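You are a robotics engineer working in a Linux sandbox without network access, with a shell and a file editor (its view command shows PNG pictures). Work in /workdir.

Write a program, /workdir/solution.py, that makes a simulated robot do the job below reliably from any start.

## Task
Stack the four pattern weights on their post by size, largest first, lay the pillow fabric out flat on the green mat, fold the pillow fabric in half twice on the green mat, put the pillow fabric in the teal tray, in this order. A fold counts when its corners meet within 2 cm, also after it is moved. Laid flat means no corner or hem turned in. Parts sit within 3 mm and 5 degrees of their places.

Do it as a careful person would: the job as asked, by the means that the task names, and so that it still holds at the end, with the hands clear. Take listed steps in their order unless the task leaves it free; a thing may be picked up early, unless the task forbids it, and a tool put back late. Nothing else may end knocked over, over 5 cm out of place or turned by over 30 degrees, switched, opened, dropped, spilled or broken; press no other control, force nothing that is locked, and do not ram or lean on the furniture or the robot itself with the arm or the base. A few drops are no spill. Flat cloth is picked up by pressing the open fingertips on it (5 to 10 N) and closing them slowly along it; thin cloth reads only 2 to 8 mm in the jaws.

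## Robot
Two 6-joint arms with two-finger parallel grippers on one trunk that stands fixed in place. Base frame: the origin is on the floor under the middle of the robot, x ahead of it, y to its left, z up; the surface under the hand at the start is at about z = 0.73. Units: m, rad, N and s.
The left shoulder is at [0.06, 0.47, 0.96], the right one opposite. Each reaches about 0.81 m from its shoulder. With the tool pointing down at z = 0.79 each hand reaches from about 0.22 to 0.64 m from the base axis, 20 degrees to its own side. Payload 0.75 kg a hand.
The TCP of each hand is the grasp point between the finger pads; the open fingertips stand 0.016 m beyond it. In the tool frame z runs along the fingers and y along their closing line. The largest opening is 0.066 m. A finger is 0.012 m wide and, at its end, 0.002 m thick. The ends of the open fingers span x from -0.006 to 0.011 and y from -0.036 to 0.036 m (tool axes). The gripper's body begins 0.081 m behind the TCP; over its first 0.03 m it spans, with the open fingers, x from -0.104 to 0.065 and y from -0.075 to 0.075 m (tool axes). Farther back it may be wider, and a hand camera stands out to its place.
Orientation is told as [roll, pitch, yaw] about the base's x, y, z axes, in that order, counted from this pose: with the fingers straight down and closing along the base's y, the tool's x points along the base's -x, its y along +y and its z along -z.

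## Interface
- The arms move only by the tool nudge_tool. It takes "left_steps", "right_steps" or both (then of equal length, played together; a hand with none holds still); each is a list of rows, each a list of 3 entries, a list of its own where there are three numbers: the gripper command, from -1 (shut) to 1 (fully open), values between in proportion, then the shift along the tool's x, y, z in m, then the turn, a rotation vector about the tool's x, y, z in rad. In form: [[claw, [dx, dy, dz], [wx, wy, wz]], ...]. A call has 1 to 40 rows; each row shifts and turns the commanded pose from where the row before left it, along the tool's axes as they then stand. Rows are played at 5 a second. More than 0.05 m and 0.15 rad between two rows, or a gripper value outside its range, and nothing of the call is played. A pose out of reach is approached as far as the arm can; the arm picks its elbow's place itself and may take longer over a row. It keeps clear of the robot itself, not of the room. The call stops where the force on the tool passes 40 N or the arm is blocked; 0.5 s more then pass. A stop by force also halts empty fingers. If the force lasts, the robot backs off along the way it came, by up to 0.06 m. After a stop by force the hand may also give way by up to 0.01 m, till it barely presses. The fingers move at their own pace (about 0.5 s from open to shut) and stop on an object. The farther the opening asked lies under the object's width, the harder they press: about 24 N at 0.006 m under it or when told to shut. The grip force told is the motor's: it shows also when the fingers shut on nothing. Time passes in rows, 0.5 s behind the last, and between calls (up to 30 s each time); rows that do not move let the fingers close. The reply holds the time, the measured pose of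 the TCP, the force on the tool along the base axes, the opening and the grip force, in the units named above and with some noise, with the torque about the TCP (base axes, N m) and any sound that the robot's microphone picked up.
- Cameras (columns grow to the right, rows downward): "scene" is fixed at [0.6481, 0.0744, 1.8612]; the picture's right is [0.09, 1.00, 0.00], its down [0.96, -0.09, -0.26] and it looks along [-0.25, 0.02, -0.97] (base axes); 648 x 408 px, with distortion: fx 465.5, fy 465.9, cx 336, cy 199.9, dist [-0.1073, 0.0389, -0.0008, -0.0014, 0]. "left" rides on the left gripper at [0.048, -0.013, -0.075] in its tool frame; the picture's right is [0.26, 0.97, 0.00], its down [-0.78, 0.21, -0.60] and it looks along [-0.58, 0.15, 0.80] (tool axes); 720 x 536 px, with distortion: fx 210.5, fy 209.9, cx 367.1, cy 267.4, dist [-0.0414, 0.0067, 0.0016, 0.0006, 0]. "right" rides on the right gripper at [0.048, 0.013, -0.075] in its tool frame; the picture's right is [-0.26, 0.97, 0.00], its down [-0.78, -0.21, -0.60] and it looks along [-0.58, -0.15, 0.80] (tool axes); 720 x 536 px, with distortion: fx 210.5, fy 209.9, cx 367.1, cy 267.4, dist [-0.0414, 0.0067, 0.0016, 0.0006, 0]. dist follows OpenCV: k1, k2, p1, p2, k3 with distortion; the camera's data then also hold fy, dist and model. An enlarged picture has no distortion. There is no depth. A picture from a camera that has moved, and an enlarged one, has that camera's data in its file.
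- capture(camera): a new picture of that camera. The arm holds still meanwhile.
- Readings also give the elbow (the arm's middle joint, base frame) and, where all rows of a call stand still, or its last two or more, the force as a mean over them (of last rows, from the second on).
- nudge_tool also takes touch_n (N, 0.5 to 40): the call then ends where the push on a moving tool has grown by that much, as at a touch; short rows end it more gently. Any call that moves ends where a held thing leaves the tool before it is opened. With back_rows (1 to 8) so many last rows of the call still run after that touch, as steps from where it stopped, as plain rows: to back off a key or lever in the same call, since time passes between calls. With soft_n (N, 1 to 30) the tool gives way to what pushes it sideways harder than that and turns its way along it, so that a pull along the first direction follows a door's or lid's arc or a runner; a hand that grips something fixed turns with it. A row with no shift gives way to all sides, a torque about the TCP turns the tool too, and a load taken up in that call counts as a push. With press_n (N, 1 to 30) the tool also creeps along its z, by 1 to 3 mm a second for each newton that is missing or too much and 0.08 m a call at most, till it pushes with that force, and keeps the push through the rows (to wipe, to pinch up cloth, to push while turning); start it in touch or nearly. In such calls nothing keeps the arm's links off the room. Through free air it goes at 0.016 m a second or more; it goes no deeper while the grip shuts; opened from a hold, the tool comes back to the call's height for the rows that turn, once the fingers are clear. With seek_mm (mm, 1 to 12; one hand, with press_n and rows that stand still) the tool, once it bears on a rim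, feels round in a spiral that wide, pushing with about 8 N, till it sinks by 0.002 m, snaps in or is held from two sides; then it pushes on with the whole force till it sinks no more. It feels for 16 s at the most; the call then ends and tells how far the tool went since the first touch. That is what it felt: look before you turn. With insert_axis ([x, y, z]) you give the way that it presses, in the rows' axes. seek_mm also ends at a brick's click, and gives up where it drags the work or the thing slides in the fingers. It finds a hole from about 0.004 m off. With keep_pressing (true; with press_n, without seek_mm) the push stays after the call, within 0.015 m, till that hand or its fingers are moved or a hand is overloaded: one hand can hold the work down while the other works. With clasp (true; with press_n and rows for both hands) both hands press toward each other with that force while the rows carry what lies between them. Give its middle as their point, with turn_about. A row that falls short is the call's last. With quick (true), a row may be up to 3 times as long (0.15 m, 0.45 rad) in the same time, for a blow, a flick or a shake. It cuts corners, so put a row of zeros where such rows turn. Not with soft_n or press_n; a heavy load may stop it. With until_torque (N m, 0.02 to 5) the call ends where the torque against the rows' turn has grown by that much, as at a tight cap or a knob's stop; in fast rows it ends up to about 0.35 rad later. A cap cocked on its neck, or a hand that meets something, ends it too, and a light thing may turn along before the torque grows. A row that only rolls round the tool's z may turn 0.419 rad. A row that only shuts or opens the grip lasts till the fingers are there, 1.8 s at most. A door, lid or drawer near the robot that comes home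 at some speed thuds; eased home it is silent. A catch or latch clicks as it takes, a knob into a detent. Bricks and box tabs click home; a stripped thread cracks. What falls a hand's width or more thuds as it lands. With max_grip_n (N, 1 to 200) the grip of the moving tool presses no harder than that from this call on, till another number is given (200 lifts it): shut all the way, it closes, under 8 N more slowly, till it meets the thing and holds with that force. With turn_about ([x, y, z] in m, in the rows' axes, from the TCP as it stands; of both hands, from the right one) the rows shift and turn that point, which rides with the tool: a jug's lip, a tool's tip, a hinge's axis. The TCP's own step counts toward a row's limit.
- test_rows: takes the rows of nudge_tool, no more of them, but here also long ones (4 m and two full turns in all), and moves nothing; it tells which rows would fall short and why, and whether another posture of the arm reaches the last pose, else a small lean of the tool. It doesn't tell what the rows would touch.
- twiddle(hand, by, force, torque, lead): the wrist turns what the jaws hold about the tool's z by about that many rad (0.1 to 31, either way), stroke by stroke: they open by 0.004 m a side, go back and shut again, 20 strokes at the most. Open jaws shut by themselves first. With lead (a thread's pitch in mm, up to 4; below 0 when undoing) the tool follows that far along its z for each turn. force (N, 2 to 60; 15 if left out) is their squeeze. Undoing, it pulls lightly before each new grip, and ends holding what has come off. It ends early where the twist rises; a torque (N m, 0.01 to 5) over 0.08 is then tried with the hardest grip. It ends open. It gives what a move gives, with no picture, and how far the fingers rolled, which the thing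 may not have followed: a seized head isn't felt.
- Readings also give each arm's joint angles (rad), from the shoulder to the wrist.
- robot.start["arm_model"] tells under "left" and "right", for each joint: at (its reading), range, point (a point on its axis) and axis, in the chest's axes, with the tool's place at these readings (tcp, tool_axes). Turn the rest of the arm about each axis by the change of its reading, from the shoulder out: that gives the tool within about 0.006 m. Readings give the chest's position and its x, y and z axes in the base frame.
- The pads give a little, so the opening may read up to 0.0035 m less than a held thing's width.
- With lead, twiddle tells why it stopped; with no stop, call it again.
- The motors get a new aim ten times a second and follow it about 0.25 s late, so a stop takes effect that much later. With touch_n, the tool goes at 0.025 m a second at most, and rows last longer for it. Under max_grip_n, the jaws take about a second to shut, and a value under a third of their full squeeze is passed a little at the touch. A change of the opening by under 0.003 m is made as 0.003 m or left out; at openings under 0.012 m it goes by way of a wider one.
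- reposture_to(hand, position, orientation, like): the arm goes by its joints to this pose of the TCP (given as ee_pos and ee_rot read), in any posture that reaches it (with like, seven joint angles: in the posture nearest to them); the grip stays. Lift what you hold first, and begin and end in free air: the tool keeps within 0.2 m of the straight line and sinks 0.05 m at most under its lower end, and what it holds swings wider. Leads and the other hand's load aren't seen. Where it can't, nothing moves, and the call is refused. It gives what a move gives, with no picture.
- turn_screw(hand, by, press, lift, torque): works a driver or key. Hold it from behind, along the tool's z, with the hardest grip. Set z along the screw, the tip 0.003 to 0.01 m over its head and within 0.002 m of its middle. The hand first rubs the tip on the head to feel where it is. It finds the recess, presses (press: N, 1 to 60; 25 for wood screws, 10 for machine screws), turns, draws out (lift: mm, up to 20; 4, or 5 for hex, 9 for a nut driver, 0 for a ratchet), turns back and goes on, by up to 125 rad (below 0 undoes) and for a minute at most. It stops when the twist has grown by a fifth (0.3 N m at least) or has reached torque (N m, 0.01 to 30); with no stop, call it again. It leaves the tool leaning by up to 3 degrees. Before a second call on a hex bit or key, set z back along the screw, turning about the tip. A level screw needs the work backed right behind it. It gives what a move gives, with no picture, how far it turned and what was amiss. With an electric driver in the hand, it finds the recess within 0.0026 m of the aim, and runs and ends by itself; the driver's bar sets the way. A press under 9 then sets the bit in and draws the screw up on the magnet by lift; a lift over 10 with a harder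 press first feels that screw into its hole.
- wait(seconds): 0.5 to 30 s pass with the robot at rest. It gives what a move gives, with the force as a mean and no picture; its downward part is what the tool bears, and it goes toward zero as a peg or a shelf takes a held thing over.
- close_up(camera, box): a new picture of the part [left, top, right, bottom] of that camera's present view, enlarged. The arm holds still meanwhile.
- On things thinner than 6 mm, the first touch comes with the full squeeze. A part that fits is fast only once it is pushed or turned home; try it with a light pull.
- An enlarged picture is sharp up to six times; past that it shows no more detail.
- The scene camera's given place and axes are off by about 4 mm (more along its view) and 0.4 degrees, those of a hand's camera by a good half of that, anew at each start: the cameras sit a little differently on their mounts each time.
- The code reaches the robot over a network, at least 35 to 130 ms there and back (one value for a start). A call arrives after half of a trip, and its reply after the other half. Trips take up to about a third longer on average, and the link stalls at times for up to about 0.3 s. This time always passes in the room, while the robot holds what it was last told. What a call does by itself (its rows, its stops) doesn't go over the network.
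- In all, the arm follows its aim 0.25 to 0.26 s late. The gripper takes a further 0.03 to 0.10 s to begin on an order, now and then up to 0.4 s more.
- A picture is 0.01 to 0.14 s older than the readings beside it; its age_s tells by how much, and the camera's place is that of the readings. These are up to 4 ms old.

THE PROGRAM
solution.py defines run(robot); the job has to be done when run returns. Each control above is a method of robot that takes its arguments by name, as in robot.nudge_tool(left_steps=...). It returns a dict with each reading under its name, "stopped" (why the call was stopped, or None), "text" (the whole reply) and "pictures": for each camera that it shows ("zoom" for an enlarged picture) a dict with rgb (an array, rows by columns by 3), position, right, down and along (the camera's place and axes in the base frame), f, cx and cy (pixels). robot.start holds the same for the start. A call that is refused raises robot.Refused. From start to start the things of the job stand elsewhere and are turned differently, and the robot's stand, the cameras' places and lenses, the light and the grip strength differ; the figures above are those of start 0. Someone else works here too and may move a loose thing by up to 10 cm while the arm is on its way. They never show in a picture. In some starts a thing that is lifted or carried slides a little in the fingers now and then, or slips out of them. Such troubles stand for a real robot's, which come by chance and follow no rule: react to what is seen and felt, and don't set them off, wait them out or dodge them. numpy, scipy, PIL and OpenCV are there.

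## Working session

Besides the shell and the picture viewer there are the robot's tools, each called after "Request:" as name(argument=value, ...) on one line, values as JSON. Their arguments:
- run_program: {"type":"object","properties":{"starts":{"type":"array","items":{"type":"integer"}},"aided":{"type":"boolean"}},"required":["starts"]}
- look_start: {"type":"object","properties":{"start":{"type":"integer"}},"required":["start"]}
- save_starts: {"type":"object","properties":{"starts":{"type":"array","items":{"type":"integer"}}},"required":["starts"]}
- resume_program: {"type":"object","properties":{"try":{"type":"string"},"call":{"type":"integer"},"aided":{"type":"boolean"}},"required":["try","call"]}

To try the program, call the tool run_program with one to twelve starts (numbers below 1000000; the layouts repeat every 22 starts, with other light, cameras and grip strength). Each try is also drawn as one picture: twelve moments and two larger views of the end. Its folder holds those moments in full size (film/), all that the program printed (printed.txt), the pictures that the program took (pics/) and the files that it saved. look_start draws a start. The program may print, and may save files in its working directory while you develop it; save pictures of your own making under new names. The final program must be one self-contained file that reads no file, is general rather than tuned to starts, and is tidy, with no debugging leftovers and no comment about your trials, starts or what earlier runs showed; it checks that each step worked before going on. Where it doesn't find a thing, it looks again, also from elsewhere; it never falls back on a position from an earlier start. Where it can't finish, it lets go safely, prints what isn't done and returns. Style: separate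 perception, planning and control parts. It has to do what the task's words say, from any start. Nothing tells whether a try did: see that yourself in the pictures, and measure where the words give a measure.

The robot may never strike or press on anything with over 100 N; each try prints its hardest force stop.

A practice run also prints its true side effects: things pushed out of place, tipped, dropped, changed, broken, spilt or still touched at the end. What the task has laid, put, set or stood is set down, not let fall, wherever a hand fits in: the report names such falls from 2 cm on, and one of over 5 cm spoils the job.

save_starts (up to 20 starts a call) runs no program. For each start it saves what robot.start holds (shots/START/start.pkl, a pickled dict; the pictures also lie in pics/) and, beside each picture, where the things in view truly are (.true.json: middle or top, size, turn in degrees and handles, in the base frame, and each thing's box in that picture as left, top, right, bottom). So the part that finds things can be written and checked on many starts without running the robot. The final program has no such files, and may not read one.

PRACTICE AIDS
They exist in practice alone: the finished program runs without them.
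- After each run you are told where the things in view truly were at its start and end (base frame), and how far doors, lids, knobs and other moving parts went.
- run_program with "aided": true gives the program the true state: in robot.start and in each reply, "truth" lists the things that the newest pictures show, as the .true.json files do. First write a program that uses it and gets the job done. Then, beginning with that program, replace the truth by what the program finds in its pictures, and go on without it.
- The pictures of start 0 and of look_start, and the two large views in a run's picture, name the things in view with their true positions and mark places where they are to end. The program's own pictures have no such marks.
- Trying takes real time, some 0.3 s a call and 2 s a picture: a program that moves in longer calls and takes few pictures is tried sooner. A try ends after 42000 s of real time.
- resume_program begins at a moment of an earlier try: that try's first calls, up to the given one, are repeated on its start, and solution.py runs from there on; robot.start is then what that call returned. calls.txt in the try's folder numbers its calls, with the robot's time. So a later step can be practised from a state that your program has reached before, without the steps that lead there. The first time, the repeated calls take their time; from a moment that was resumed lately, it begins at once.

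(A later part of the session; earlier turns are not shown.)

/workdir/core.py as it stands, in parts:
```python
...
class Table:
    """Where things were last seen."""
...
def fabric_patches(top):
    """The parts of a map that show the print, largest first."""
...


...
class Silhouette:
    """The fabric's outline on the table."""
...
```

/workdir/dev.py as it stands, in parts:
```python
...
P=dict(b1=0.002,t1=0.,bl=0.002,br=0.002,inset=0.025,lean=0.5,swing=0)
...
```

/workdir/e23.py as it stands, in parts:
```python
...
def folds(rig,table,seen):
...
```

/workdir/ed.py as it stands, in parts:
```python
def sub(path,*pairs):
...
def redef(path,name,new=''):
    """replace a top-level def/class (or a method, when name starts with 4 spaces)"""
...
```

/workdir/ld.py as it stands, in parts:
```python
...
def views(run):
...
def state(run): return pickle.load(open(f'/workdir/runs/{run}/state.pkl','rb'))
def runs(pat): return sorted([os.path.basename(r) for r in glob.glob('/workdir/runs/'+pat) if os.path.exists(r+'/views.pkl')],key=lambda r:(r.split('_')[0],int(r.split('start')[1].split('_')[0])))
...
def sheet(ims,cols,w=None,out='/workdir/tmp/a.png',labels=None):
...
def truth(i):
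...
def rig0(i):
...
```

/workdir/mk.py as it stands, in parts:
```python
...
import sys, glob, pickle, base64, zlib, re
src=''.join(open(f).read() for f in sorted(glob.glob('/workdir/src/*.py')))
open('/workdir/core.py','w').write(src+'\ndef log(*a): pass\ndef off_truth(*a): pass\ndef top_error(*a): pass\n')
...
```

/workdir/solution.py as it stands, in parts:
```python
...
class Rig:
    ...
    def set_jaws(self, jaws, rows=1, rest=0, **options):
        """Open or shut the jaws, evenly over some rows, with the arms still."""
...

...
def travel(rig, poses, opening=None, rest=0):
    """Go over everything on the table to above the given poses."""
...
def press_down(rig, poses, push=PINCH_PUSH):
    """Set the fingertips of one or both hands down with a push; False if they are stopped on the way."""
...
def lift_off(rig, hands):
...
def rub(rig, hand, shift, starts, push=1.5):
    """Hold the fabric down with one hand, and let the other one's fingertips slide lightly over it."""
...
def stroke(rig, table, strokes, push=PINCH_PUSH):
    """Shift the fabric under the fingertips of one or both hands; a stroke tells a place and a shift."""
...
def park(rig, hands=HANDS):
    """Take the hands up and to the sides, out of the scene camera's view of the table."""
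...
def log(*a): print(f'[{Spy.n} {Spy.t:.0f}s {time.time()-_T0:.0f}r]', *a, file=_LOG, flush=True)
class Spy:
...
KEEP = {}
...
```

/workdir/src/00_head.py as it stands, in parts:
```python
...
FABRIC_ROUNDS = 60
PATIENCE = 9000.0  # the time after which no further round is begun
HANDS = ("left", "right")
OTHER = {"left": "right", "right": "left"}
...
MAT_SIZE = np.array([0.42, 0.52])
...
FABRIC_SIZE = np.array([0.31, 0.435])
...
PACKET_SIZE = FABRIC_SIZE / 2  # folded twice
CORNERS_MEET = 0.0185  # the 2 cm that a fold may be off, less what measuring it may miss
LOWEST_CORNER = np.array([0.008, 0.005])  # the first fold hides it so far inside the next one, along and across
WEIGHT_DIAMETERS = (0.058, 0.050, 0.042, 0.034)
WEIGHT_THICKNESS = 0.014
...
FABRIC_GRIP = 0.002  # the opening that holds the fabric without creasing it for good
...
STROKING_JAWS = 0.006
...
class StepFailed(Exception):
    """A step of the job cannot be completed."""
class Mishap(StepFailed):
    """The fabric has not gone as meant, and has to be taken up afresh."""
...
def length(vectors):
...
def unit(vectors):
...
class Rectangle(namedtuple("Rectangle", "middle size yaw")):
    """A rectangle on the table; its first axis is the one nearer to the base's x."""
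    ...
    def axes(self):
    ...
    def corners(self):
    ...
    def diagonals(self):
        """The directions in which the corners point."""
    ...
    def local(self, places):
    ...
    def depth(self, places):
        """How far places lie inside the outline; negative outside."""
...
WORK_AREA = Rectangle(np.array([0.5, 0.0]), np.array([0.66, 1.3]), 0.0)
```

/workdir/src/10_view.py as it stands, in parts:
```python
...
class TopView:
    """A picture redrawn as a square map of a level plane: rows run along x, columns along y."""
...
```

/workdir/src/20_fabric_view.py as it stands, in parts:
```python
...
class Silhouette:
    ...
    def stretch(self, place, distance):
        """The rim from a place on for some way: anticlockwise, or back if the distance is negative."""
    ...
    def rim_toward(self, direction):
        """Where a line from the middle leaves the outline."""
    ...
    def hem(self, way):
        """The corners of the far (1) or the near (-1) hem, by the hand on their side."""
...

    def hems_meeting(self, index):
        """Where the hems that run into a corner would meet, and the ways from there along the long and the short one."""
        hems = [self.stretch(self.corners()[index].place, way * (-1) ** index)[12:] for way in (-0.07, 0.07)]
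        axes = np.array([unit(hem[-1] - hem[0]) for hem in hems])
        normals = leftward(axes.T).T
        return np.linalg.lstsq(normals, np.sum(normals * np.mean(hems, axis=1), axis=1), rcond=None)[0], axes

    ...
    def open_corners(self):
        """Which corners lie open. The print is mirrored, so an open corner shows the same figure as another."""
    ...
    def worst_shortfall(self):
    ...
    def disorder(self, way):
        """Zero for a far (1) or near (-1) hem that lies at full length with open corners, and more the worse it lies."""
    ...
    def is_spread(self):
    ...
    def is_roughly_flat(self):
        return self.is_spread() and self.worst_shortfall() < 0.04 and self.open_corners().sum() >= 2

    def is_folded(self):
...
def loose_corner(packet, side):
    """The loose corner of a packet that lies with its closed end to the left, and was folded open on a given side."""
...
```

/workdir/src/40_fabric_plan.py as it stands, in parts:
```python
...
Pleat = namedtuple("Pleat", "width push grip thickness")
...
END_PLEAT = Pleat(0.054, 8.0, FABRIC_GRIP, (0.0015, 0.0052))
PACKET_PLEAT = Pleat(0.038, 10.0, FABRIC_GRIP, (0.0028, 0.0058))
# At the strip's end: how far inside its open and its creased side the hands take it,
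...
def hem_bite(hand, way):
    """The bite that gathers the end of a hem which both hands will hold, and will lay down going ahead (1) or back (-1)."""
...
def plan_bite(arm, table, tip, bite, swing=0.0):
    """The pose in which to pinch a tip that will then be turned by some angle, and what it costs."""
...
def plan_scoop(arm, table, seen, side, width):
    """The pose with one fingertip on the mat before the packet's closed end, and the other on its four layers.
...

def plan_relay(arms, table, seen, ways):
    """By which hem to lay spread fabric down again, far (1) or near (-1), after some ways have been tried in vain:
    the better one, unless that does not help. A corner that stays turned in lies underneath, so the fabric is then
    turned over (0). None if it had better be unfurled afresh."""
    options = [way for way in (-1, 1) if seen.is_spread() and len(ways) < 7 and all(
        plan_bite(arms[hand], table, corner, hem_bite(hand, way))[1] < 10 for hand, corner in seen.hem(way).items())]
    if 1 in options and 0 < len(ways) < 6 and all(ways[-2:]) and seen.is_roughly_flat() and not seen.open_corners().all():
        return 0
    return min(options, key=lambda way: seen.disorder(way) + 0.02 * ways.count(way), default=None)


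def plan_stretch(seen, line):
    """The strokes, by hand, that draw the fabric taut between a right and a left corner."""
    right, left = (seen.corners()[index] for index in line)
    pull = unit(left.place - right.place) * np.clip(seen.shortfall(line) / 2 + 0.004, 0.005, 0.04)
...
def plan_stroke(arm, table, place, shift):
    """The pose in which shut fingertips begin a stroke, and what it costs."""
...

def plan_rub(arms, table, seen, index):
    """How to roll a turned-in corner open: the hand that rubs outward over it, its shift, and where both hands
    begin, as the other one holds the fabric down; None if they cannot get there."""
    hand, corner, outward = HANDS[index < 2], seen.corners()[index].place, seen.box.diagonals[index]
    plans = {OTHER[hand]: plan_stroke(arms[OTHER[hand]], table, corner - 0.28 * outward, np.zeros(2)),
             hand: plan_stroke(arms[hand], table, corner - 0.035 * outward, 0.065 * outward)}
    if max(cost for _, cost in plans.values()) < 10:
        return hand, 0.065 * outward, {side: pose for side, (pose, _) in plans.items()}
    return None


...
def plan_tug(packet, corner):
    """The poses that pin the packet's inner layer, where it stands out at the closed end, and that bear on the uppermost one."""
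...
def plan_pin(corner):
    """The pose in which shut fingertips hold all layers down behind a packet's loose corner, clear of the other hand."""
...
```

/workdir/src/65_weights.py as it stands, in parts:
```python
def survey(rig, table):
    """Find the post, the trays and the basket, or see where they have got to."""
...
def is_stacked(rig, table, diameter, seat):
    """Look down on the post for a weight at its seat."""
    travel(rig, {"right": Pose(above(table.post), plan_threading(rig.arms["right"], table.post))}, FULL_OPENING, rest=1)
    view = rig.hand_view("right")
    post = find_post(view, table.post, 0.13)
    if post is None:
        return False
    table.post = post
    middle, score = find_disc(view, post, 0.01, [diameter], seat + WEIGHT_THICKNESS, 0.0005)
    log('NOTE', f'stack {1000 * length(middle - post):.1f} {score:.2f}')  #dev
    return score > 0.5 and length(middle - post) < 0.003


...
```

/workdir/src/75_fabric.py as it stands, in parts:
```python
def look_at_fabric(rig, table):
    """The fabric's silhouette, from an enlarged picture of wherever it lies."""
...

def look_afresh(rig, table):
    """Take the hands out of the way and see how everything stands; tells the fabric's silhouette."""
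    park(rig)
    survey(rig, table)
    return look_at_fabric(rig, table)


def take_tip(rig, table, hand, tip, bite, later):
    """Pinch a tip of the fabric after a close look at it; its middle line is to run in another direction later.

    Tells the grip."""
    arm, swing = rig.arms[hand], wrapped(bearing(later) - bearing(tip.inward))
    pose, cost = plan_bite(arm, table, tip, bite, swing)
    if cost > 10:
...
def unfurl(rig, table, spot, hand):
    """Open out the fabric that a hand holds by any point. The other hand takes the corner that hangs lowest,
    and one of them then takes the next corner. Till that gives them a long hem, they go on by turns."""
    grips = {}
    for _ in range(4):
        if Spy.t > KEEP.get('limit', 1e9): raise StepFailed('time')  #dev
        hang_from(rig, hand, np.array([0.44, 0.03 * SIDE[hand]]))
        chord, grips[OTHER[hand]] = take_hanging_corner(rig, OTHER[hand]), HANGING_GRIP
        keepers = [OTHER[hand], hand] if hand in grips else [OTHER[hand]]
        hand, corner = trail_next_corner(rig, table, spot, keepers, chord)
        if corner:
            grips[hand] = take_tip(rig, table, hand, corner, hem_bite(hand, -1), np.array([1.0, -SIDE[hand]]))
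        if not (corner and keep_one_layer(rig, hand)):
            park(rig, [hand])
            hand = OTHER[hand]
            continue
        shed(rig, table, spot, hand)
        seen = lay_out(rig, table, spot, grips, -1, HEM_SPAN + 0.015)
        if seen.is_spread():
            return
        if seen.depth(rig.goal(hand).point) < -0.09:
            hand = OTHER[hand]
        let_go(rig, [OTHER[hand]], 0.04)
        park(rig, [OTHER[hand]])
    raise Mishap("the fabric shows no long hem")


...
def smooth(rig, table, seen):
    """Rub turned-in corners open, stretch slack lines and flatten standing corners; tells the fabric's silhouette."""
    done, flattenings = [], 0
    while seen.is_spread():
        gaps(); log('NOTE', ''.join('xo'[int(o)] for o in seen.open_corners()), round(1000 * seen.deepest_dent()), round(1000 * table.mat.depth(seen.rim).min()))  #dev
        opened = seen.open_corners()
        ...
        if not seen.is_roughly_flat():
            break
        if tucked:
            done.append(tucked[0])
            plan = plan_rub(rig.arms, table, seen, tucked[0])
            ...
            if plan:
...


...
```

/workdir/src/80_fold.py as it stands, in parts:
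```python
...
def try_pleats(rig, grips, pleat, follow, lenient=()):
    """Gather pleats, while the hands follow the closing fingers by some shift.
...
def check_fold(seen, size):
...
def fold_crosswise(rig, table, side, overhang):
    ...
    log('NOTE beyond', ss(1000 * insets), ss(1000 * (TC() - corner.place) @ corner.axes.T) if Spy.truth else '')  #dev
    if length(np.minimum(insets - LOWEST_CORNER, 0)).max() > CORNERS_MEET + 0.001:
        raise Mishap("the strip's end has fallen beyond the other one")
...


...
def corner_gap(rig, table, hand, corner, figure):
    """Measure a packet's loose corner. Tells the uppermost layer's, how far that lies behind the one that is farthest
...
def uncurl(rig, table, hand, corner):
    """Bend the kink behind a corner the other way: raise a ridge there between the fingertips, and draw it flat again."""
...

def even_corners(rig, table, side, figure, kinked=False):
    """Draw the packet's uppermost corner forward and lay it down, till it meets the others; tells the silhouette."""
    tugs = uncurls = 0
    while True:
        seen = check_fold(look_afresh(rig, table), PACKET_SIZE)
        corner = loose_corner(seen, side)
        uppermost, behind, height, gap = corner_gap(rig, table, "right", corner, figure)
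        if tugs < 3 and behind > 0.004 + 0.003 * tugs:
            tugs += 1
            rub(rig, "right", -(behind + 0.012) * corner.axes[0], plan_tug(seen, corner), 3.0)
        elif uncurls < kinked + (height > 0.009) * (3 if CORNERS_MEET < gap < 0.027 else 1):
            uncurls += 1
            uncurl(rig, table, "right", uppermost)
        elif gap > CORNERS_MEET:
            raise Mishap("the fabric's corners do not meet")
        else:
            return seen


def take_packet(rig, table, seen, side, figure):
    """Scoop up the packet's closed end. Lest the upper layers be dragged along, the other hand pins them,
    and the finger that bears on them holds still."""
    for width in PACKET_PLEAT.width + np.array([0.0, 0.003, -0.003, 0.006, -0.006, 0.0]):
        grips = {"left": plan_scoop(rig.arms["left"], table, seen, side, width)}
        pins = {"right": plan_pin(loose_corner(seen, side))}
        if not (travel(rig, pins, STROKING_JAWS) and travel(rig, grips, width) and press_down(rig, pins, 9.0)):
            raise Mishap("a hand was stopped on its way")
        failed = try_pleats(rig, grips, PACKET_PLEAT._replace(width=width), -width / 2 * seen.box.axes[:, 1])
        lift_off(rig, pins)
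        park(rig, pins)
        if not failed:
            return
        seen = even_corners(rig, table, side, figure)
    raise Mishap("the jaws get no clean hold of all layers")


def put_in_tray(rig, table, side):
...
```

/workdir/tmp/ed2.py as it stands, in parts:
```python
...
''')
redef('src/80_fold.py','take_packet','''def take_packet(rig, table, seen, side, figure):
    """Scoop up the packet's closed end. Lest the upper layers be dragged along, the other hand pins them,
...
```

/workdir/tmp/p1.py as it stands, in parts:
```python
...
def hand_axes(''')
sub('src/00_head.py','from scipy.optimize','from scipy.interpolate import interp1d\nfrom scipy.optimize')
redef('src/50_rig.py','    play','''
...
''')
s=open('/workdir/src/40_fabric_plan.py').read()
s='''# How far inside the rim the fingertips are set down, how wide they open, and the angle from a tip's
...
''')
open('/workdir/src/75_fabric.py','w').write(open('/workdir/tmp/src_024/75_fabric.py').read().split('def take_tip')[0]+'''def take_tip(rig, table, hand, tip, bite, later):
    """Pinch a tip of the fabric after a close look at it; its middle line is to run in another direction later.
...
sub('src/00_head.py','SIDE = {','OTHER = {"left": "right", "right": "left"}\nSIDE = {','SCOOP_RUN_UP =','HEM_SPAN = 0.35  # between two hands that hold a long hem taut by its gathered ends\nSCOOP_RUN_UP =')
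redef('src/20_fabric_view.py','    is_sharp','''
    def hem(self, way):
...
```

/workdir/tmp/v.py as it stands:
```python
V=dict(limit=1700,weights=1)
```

```bash
cd /workdir; cp -r src tmp/src_170; cat > tmp/ed8.py <<'E'
import sys; sys.path.insert(0,'/workdir')
from ed import *
sub('src/65_weights.py','length(middle - post) < 0.003','length(middle - post) < 0.006')
sub('src/00_head.py','''CORNERS_MEET = 0.0185  # the 2 cm that a fold may be off, less what measuring it may miss
''','''CORNERS_MEET = 0.0185  # the 2 cm that a fold may be off, less what measuring it may miss
CORNERS_PARTED = 0.0235  # the same, and what measuring it may add
''','PATIENCE = 9000.0  # the time after which no further round is begun','PATIENCE = 9000.0  # the time after which the fabric is not taken up again')
sub('src/20_fabric_view.py','''    def hems_meeting(self, index):
        """Where the hems that run into a corner would meet, and the ways from there along the long and the short one."""
        hems = [self.stretch(self.corners()[index].place, way * (-1) ** index)[12:] for way in (-0.07, 0.07)]
''','''    def hems_meeting(self, index, skipped=0.024):
        """Where the hems that run into a corner would meet, but for their last stretch, and the ways from there
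        along the long and the short one."""
        hems = [self.stretch(self.corners()[index].place, way * (skipped + 0.046) * (-1) ** index)[round(skipped / self.SPACING):]
                for way in (-1, 1)]
''','''        return self.is_spread() and self.worst_shortfall() < 0.04 and self.open_corners().sum() >= 2
''','''        return self.area > 0.88 * FABRIC_SIZE.prod() and self.open_corners().sum() >= 2
''')
redef('src/40_fabric_plan.py','plan_relay','''def plan_relay(arms, table, seen, ways):
    """By which hem to lay spread fabric down again, far (1) or near (-1), after some ways have been tried in vain:
    the better one, unless that does not help. A corner that stays turned in lies underneath, so the fabric is then
    turned over (0), which leaves its near hem in folds. None if it had better be unfurled afresh."""
    options = [way for way in (-1, 1) if seen.is_spread() and all(
        plan_bite(arms[hand], table, corner, hem_bite(hand, way))[1] < 10 for hand, corner in seen.hem(way).items())]
    if 1 in options and ways[-1:] == [0]:
        return 1
    if len(ways) > (6 if seen.is_roughly_flat() else 2):
        return None
    if 1 in options and ways and all(ways[-2:]) and seen.is_roughly_flat() and not seen.open_corners().all():
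        return 0
    return min(options, key=lambda way: seen.disorder(way) + 0.02 * ways.count(way), default=None)
''')
redef('src/40_fabric_plan.py','plan_rub','''def plan_slide(table, seen):
    """The stroke, by hand, that draws the spread fabric wholly onto the mat."""
    rim, limits = table.mat.local(seen.rim), table.mat.size / 2 - 0.016
    excess = rim - np.clip(rim, -limits, limits)
    shift = -table.mat.axes @ (excess.min(0) + excess.max(0))
    place = seen.rim_toward(unit(shift)) - 0.07 * unit(shift)
    return {HANDS[int(place[1] < 0)]: (place, shift)}


def plan_rub(arms, table, seen, index):
    """How to roll a turned-in corner open: the hand that rubs from its tip to where that belongs, as far as it reaches,
    its shift, and where both hands begin, as the other one holds the fabric down; None if they cannot get there."""
    hand, tip, diagonal = HANDS[index < 2], seen.corners()[index].place, seen.box.diagonals[index]
    corner = seen.hems_meeting(index, 0.1)[0]
    if not (0.012 < -seen.depth(corner) < 0.07 and (corner - tip) @ diagonal > 0.008):
        corner, crease = tip + 0.013 * diagonal, tip
    else:
        crease = seen.nearest(corner)
    outward = unit(corner - crease + 0.01 * diagonal)
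    start = 2 * crease - corner - 0.02 * outward
    pin, pin_cost = plan_stroke(arms[OTHER[hand]], table, corner - 0.29 * unit(diagonal + outward), np.zeros(2))
    for beyond in (0.017, 0.005, -0.007):
        shift = corner + beyond * outward - start
        pose, cost = plan_stroke(arms[hand], table, start, shift)
        if max(cost, pin_cost) < 10:
            return hand, shift, {OTHER[hand]: pin, hand: pose}
    return None
''')
sub('src/40_fabric_plan.py','PACKET_PLEAT = Pleat(0.038, 10.0, FABRIC_GRIP, (0.0028, 0.0058))','PACKET_PLEAT = Pleat(0.038, 10.0, FABRIC_GRIP, (0.0028, 0.005))')
redef('src/75_fabric.py','look_afresh','''def look_afresh(rig, table):
    """Take the hands out of the way and see how everything stands; tells the fabric's silhouette.

    Fabric that shows before the table's edge has come along on a finger, and is gripped lest it fall."""
    park(rig)
    survey(rig, table)
    seen = look_at_fabric(rig, table)
    nearest = seen.rim[np.argmin(seen.rim[:, 0])]
    if WORK_AREA.depth(nearest) < -0.02:
        rig.set_jaws({HANDS[int(nearest[1] < 0)]: FABRIC_GRIP})
        raise Mishap("the fabric has caught on a finger")
    return seen
''')
sub('src/75_fabric.py','''    """Rub turned-in corners open, stretch slack lines and flatten standing corners; tells the fabric's silhouette."""''',
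'''    """Draw the fabric onto the mat, rub turned-in corners open, stretch slack lines and flatten standing corners.

    Tells its silhouette."""''','''        if tucked:
''','''        if table.mat.depth(seen.rim).min() < -0.003 and done.count("slid") < 2:
            done.append("slid")
            log('NOTE slide')  #dev
            stroke(rig, table, plan_slide(table, seen), 7.5)
        elif tucked:
''','''        if Spy.t > KEEP.get('limit', 1e9): raise StepFailed('time')  #dev
        way = plan''','''        if rig.reading["t"] > PATIENCE:
            break
        if Spy.t > KEEP.get('limit', 1e9): raise StepFailed('time')  #dev
        way = plan''')
sub('src/80_fold.py','.max() > CORNERS_MEET + 0.001:','.max() > CORNERS_PARTED:')
redef('src/80_fold.py','even_corners','''def even_corners(rig, table, side, figure, kinked=False):
    """Draw the packet's uppermost corner forward and lay it down, till it meets the others; tells the silhouette."""
    tugs, uncurls, wanted = 0, 0, CORNERS_MEET if kinked else CORNERS_PARTED
    while True:
        seen = check_fold(look_afresh(rig, table), PACKET_SIZE)
        corner = loose_corner(seen, side)
        uppermost, behind, height, gap = corner_gap(rig, table, "right", corner, figure)
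        if tugs < 3 and behind > 0.004 + 0.003 * tugs:
            tugs += 1
            rub(rig, "right", -(behind + 0.012) * corner.axes[0], plan_tug(seen, corner), 3.0)
        elif uncurls < kinked + (height > 0.009) * (2 if wanted < gap < 0.028 else kinked):
            uncurls += 1
            uncurl(rig, table, "right", uppermost)
        elif gap > CORNERS_PARTED:
            raise Mishap("the fabric's corners do not meet")
        else:
            return seen
''')
redef('src/80_fold.py','take_packet','''def take_packet(rig, table, seen, side, figure):
    """Scoop up the packet's closed end; the first pinch only presses its loop flat. Lest the upper layers be
    dragged along, the other hand pins them, and the finger that bears on them holds still."""
    flattening = PACKET_PLEAT._replace(thickness=(0.0, 0.0))
    for pleat in [flattening] + [PACKET_PLEAT._replace(width=width) for width in (0.035, 0.044, 0.038) * 4]:
        grips = {"left": plan_scoop(rig.arms["left"], table, seen, side, pleat.width)}
        pins = {"right": plan_pin(loose_corner(seen, side))}
        if not (travel(rig, pins, STROKING_JAWS) and travel(rig, grips, pleat.width) and press_down(rig, pins, 9.0)):
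            raise Mishap("a hand was stopped on its way")
        failed = try_pleats(rig, grips, pleat, -pleat.width / 2 * seen.box.axes[:, 1])
        lift_off(rig, pins)
        park(rig, pins)
        if not failed:
            return
        seen = even_corners(rig, table, side, figure)
    raise Mishap("the jaws get no clean hold of all layers")
''')
E
python3 tmp/ed8.py; ./mk.py; python3 tmp/undef.py solution.py; cat tmp/xc.py; python3 -c "print(int(0.07/0.002), int((0.024+0.046)/0.002), round(0.024/0.002))"; cat src/15_things.py | sed -n 75,133p
```

```text
unused local waves in phases
unused local run in find_rim
unused local across in hem_corners
unused local run in __init__
unused local local in hanging_tip
unused local lowest in overreach
unused local share in plan_leg
unused local ahead in plan_tray_entry
unused local floor in plan_heap_grip
unused local along in plan_heap_grip
unused local pull in plan_stretch
unused local pose in plan_flattening
unused local point in plan_end_carry
unused local chest in __init__
unused local again in press_down
unused local view in seek_weight
unused local ahead in hold_out
unused local across in hold_out
unused local closed in try_pleats
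unused local thinnest in try_pleats
unused local thickest in try_pleats
unused local step in take_pleats
unused globals ['run']
unused methods []
import sys,re; sys.path.insert(0,'/workdir')
from ld import *
ims=[];lab=[]
for a in sys.argv[1:]:
    r,ns=a.split(':'); r=r.replace('/','_start'); V={v.n:v for v in views(r)}; off=state(r)['keep']['off']; L=open(f'runs/{r}/log.txt').read().splitlines()
    for n in map(int,ns.split(',')):
        l=[l for l in L if l.startswith(f'[{n} ') and re.search(r'NOTE [xo]{4} ',l)][0]; code=l.split('NOTE ')[1][:4]
        v=V[max(k for k in V if k<=n and not V[k].hand)]; C=np.array(v.truth['pillow fabric']['own_corners'])+off
        top=TopView(v,C.mean(0)[:2],.32,.001,.003); S=Silhouette(top,fabric_patches(top)[0])
        for i in range(4):
            if code[i]=='x':
                p=S.corners()[i].place+0.02*S.corners()[i].inward; t=TopView(v,p,.06,.0004,.003); im=np.ascontiguousarray(t.rgb); k=np.argmin(length(C[:,:2]-p))
                rc=np.unravel_index(np.argmin(length(t.places-C[k,:2])),t.places.shape[:2]); cv2.circle(im,(int(rc[1]),int(rc[0])),3,(0,0,255),-1)
                ims.append(im); lab.append(f'{r[:3]}/{r.split("start")[1]}:{n} i{i} c{k} z{1000*(C[k,2]-.73):.0f}')
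sheet(ims,7,270,labels=lab)
35 35 12
    middle, _ = edges.match(np.r_[upper, lower[shows]], np.r_[angles, angles[shows]])
    log('post', middle, round(score, 2), off_truth('weight post', middle))  #dev
    return middle if score > least_score else None


Obstacle = namedtuple("Obstacle", "outline height")
Vessel = namedtuple("Vessel", "rim_size wall height floor")
VESSELS = {"teal tray": Vessel((0.197, 0.257), 0.003, 0.04, 0.004),
           "basket": Vessel((0.215, 0.195), 0.005, 0.06, 0.005),
           "weight tray": Vessel((0.17, 0.15), 0.01, 0.012, 0.007)}


class Table:
    """Where things were last seen."""

    def __init__(self, mat):
        self.mat = mat
        self.post = None
        self.weights = {}
        self.vessels = {}

    @property
    def obstacles(self):
        post = [Obstacle(Rectangle(self.post, np.full(2, width), 0.0), height)
                for width, height in ((0.95 * POST_BASE_DIAMETER, POST_BASE_HEIGHT), (0.05, POST_HEIGHT))]
        return list(self.vessels.values()) + post

    def vessel_at(self, place):
        return next((name for name, vessel in self.vessels.items() if vessel.outline.depth(place) > 0), None)

    def floor_at(self, place):
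        name = self.vessel_at(place)
        return VESSELS[name].floor if name else 0.0

    def see_post(self, view):
        near, spread = (self.mat.middle, 0.55) if self.post is None else (self.post, 0.2)
        seen = find_post(view, near, spread, 0.002)
        self.post = self.post if seen is None else seen

    def see_vessel(self, view, name, near, spread=0.12):
        kind = VESSELS[name]
        rim, score = find_rim(view, near, spread, kind.rim_size, kind.height)
        log(name, rim.middle, round(score, 2), off_truth(name, rim.middle))  #dev
        if score > (0.45 if name in self.vessels else 0.33):
            self.vessels[name] = Obstacle(rim.grown(kind.wall / 2), kind.height)

    def see_weight(self, view, diameter, near, spread, step=0.0007):
        """Look for a loose weight: in its tray, on the table, or else fallen onto another one."""
        for beneath in (0.0, WEIGHT_THICKNESS):
            middle, score = find_weight(view, diameter, near, spread, self.floor_at(near) + beneath, step)
            foot = self.floor_at(middle) + beneath
            middle, score = find_weight(view, diameter, middle, 0.015, foot, step)
            log('weight', diameter, middle, beneath, round(score, 2), off_truth(diameter, middle))  #dev
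            if score > 0.66:
                self.weights[diameter] = above(middle, foot)
                return True
        return False
```

```bash
cd /workdir; cat > tmp/xr.py <<'E'
import sys,re; sys.path.insert(0,'/workdir')
from ld import *
from multiprocessing import Pool
def job(r):
    ims=[]; K=state(r); V={v.n:v for v in views(r)}; off=K['keep']['off']; L=open(f'runs/{r}/log.txt').read().splitlines(); seenk=set(); minx=9
    rig=rig0(int(r.split('start')[1].split('_')[0])%22)
    for l in L:
        m=re.search(r'NOTE ([xo]{4}) ',l)
        if not m: continue
        n=int(l[1:].split()[0]); v=V[max(k for k in V if k<=n and not V[k].hand)]; C=np.array(v.truth['pillow fabric']['own_corners'])+off
        top=TopView(v,C.mean(0)[:2],.36,.001,.003); S=Silhouette(top,fabric_patches(top)[0]); minx=min(minx,S.rim[:,0].min())
        table=Table(Rectangle(np.array(v.truth['green mat']['centre'][:2]) if 'green mat' in v.truth else np.array([.475,-.025]),MAT_SIZE,0.0)); table.post=np.array([.6,-.45])
        plan_slide(table,S) if table.mat.depth(S.rim).min()<-.003 else None
        [plan_relay(rig.arms,table,S,w) for w in ([0],[1])]
        if not S.is_roughly_flat(): continue
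        for i in np.nonzero(~S.open_corners())[0]:
            i=int(i); p=S.corners()[i].place; k=np.argmin(length(C[:,:2]-p)); plan=plan_rub(rig.arms,table,S,i)
            key=(i,k,int(length(C[k,:2]-p)/.02))
            if key in seenk or length(C[k,:2]-p)<.022: continue
            seenk.add(key)
            t=TopView(v,S.box.corners[i]-.06*S.box.diagonals[i],.08,.0006,.003); im=np.ascontiguousarray(t.rgb); px=lambda q:tuple(int(a) for a in ((q[:2]-t.origin)/t.step)[::-1])
            cv2.circle(im,px(C[k]),4,(0,0,255),-1)
            if plan: h,s,P=plan; cv2.arrowedLine(im,px(P[h].point),px(P[h].point[:2]+s),(0,255,255),1,tipLength=.05)
            ims.append((im,f'{r[:3]}/{r.split("start")[1]}:{n} i{i} z{1000*(C[k,2]-.73):.0f}'))
    return ims,minx
if __name__=='__main__':
    R=sum((runs(p+'_*') for p in sys.argv[1:]),[])
    res=Pool(8).map(job,R); ims=sum((a for a,_ in res),[]); print(len(ims),sorted(round(b,3) for _,b in res)[:5])
    sheet([a for a,_ in ims[:32]],8,240,labels=[b for _,b in ims[:32]])
E
timeout 550 python3 tmp/xr.py 155 156 164 169 2>&1 | tail -5
```

```text
    return self._map_async(func, iterable, mapstar, chunksize).get()
           ~~~~~~~~~~~~~~~~~~~~~~~~~~~~~~~~~~~~~~~~~~~~~~~~~~~~~~~^^
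    raise self._value
KeyError: 'centre'
```

View /workdir/tmp/a.png

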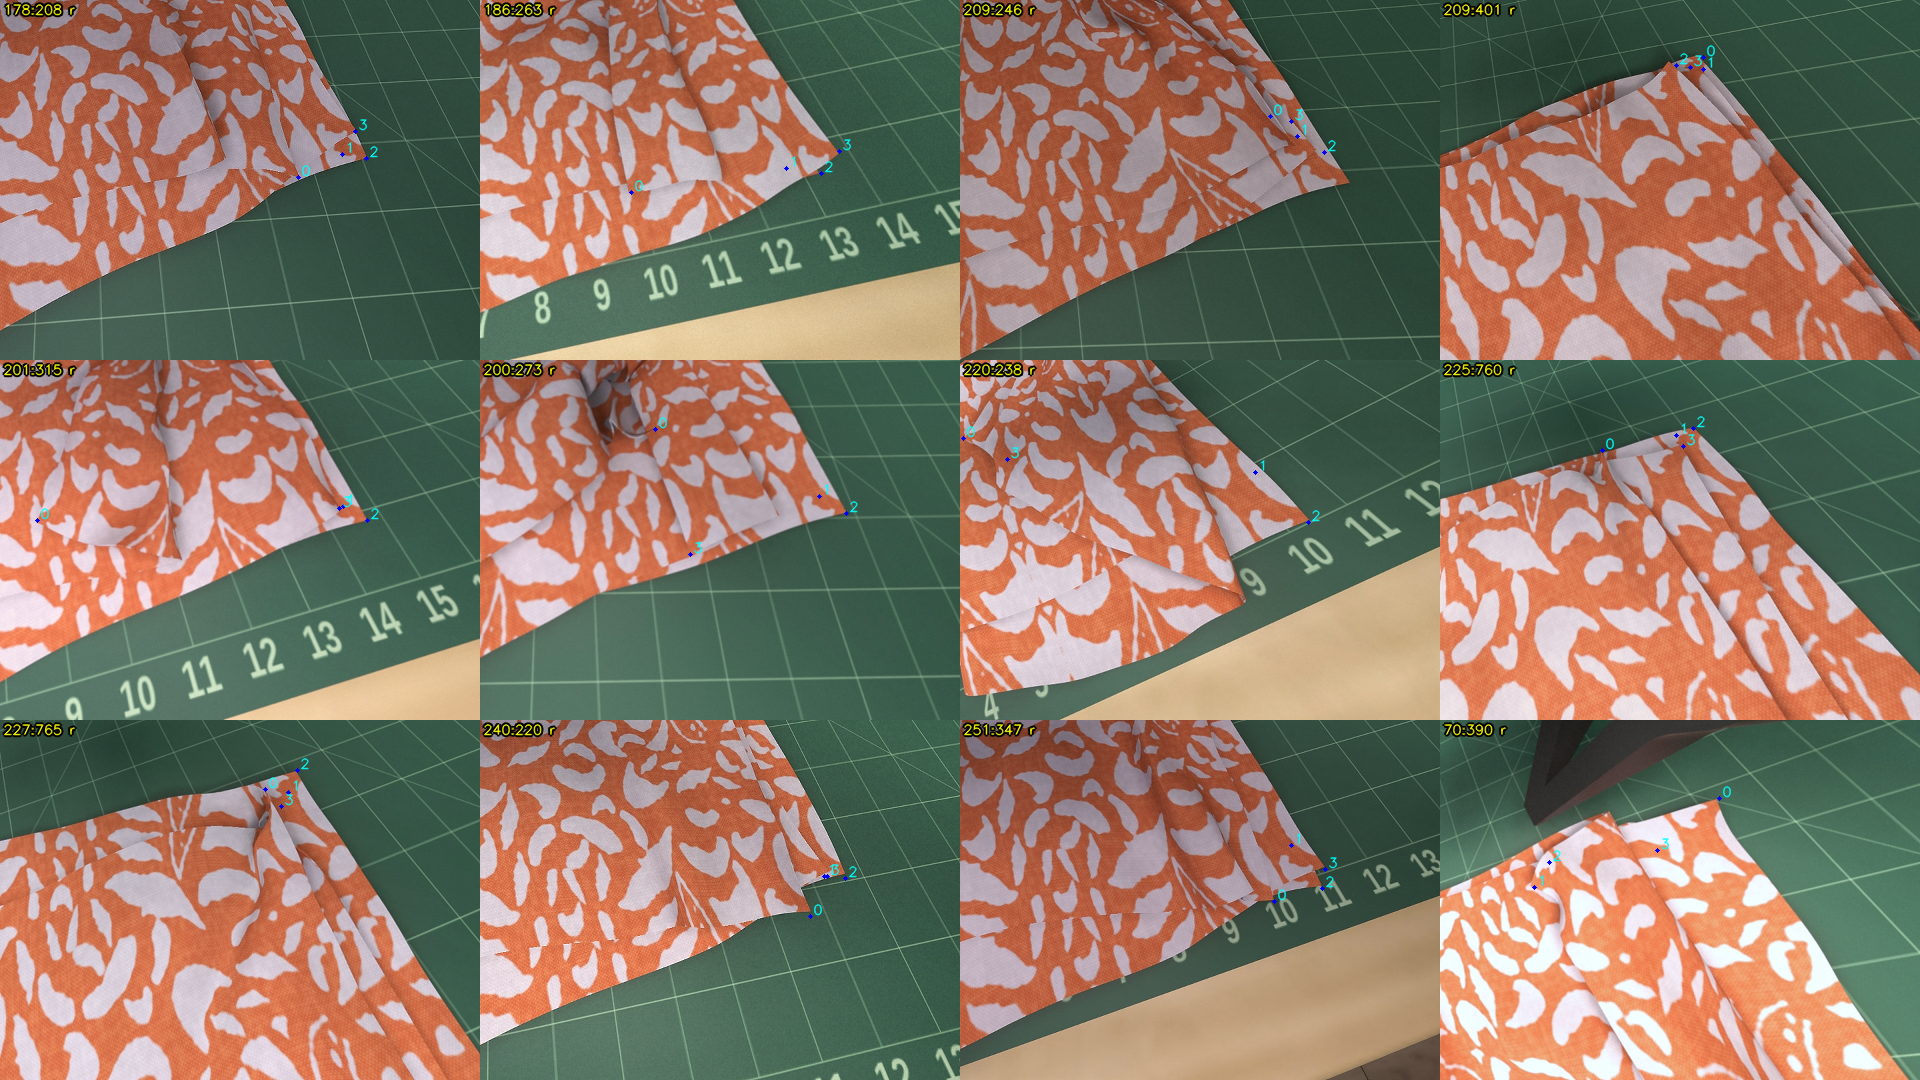

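```bash
cd /workdir; sed -i "s/np.array(v.truth\['green mat'\]\['centre'\]\[:2\]) if 'green mat' in v.truth else //" tmp/xr.py; timeout 550 python3 tmp/xr.py 155 156 164 169 2>&1 | tail -5
```

```text
16 [np.float64(0.201), np.float64(0.203), np.float64(0.218), np.float64(0.241), np.float64(0.241)]
```

View /workdir/tmp/a.png

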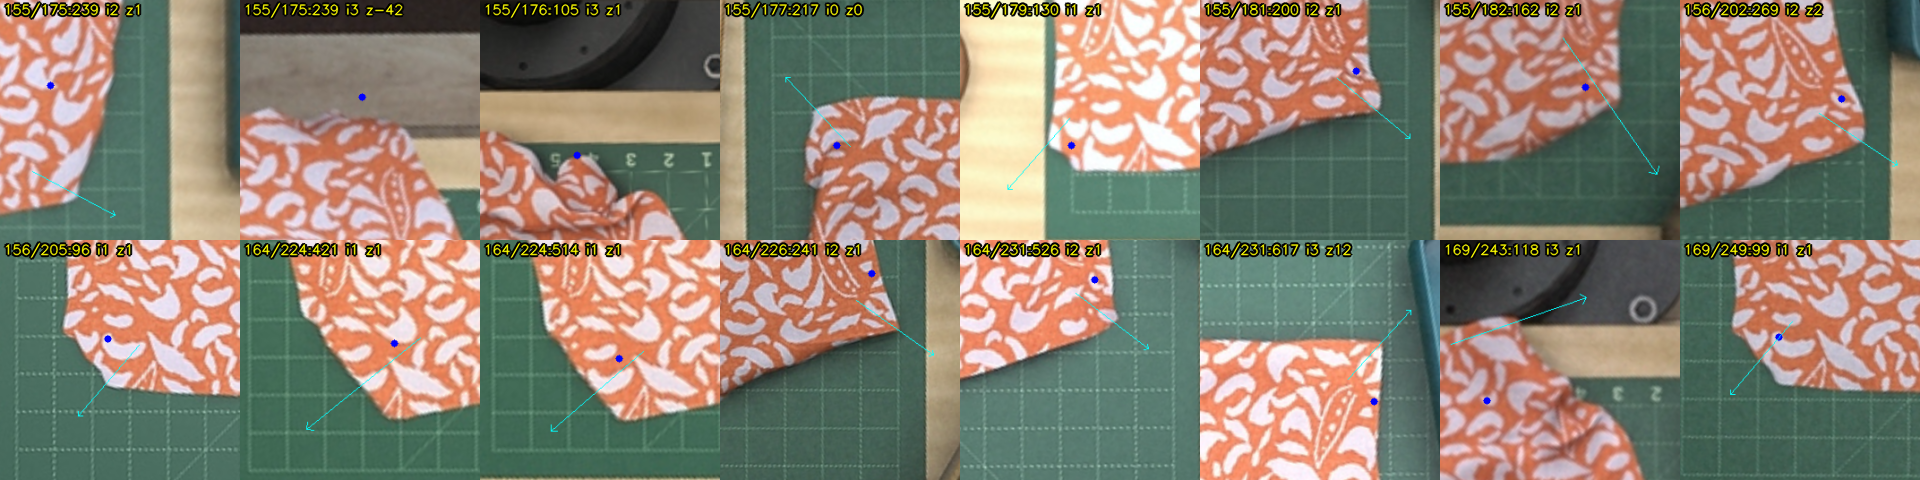

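```bash
cd /workdir; cat > tmp/ed9.py <<'E'
import sys; sys.path.insert(0,'/workdir')
from ed import *
sub('src/40_fabric_plan.py','''    if not (0.012 < -seen.depth(corner) < 0.07 and (corner - tip) @ diagonal > 0.008):
        corner, crease = tip + 0.013 * diagonal, tip
    else:
        crease = seen.nearest(corner)
''','''    crease = seen.nearest(corner)
    if not (0.012 < -seen.depth(corner) < 0.07 and (corner - tip) @ diagonal > 0.008):
        corner, crease = tip + 0.013 * diagonal, tip
''','''        if max(cost, pin_cost) < 10:
''','''        if max(cost, pin_cost) < 10 and table.mat.depth(crease) > -0.015:
''')
E
python3 tmp/ed9.py; ./mk.py; ./v.sh e38.py "dict(limit=1200,weights=0)"
```

```text
(no output)
```

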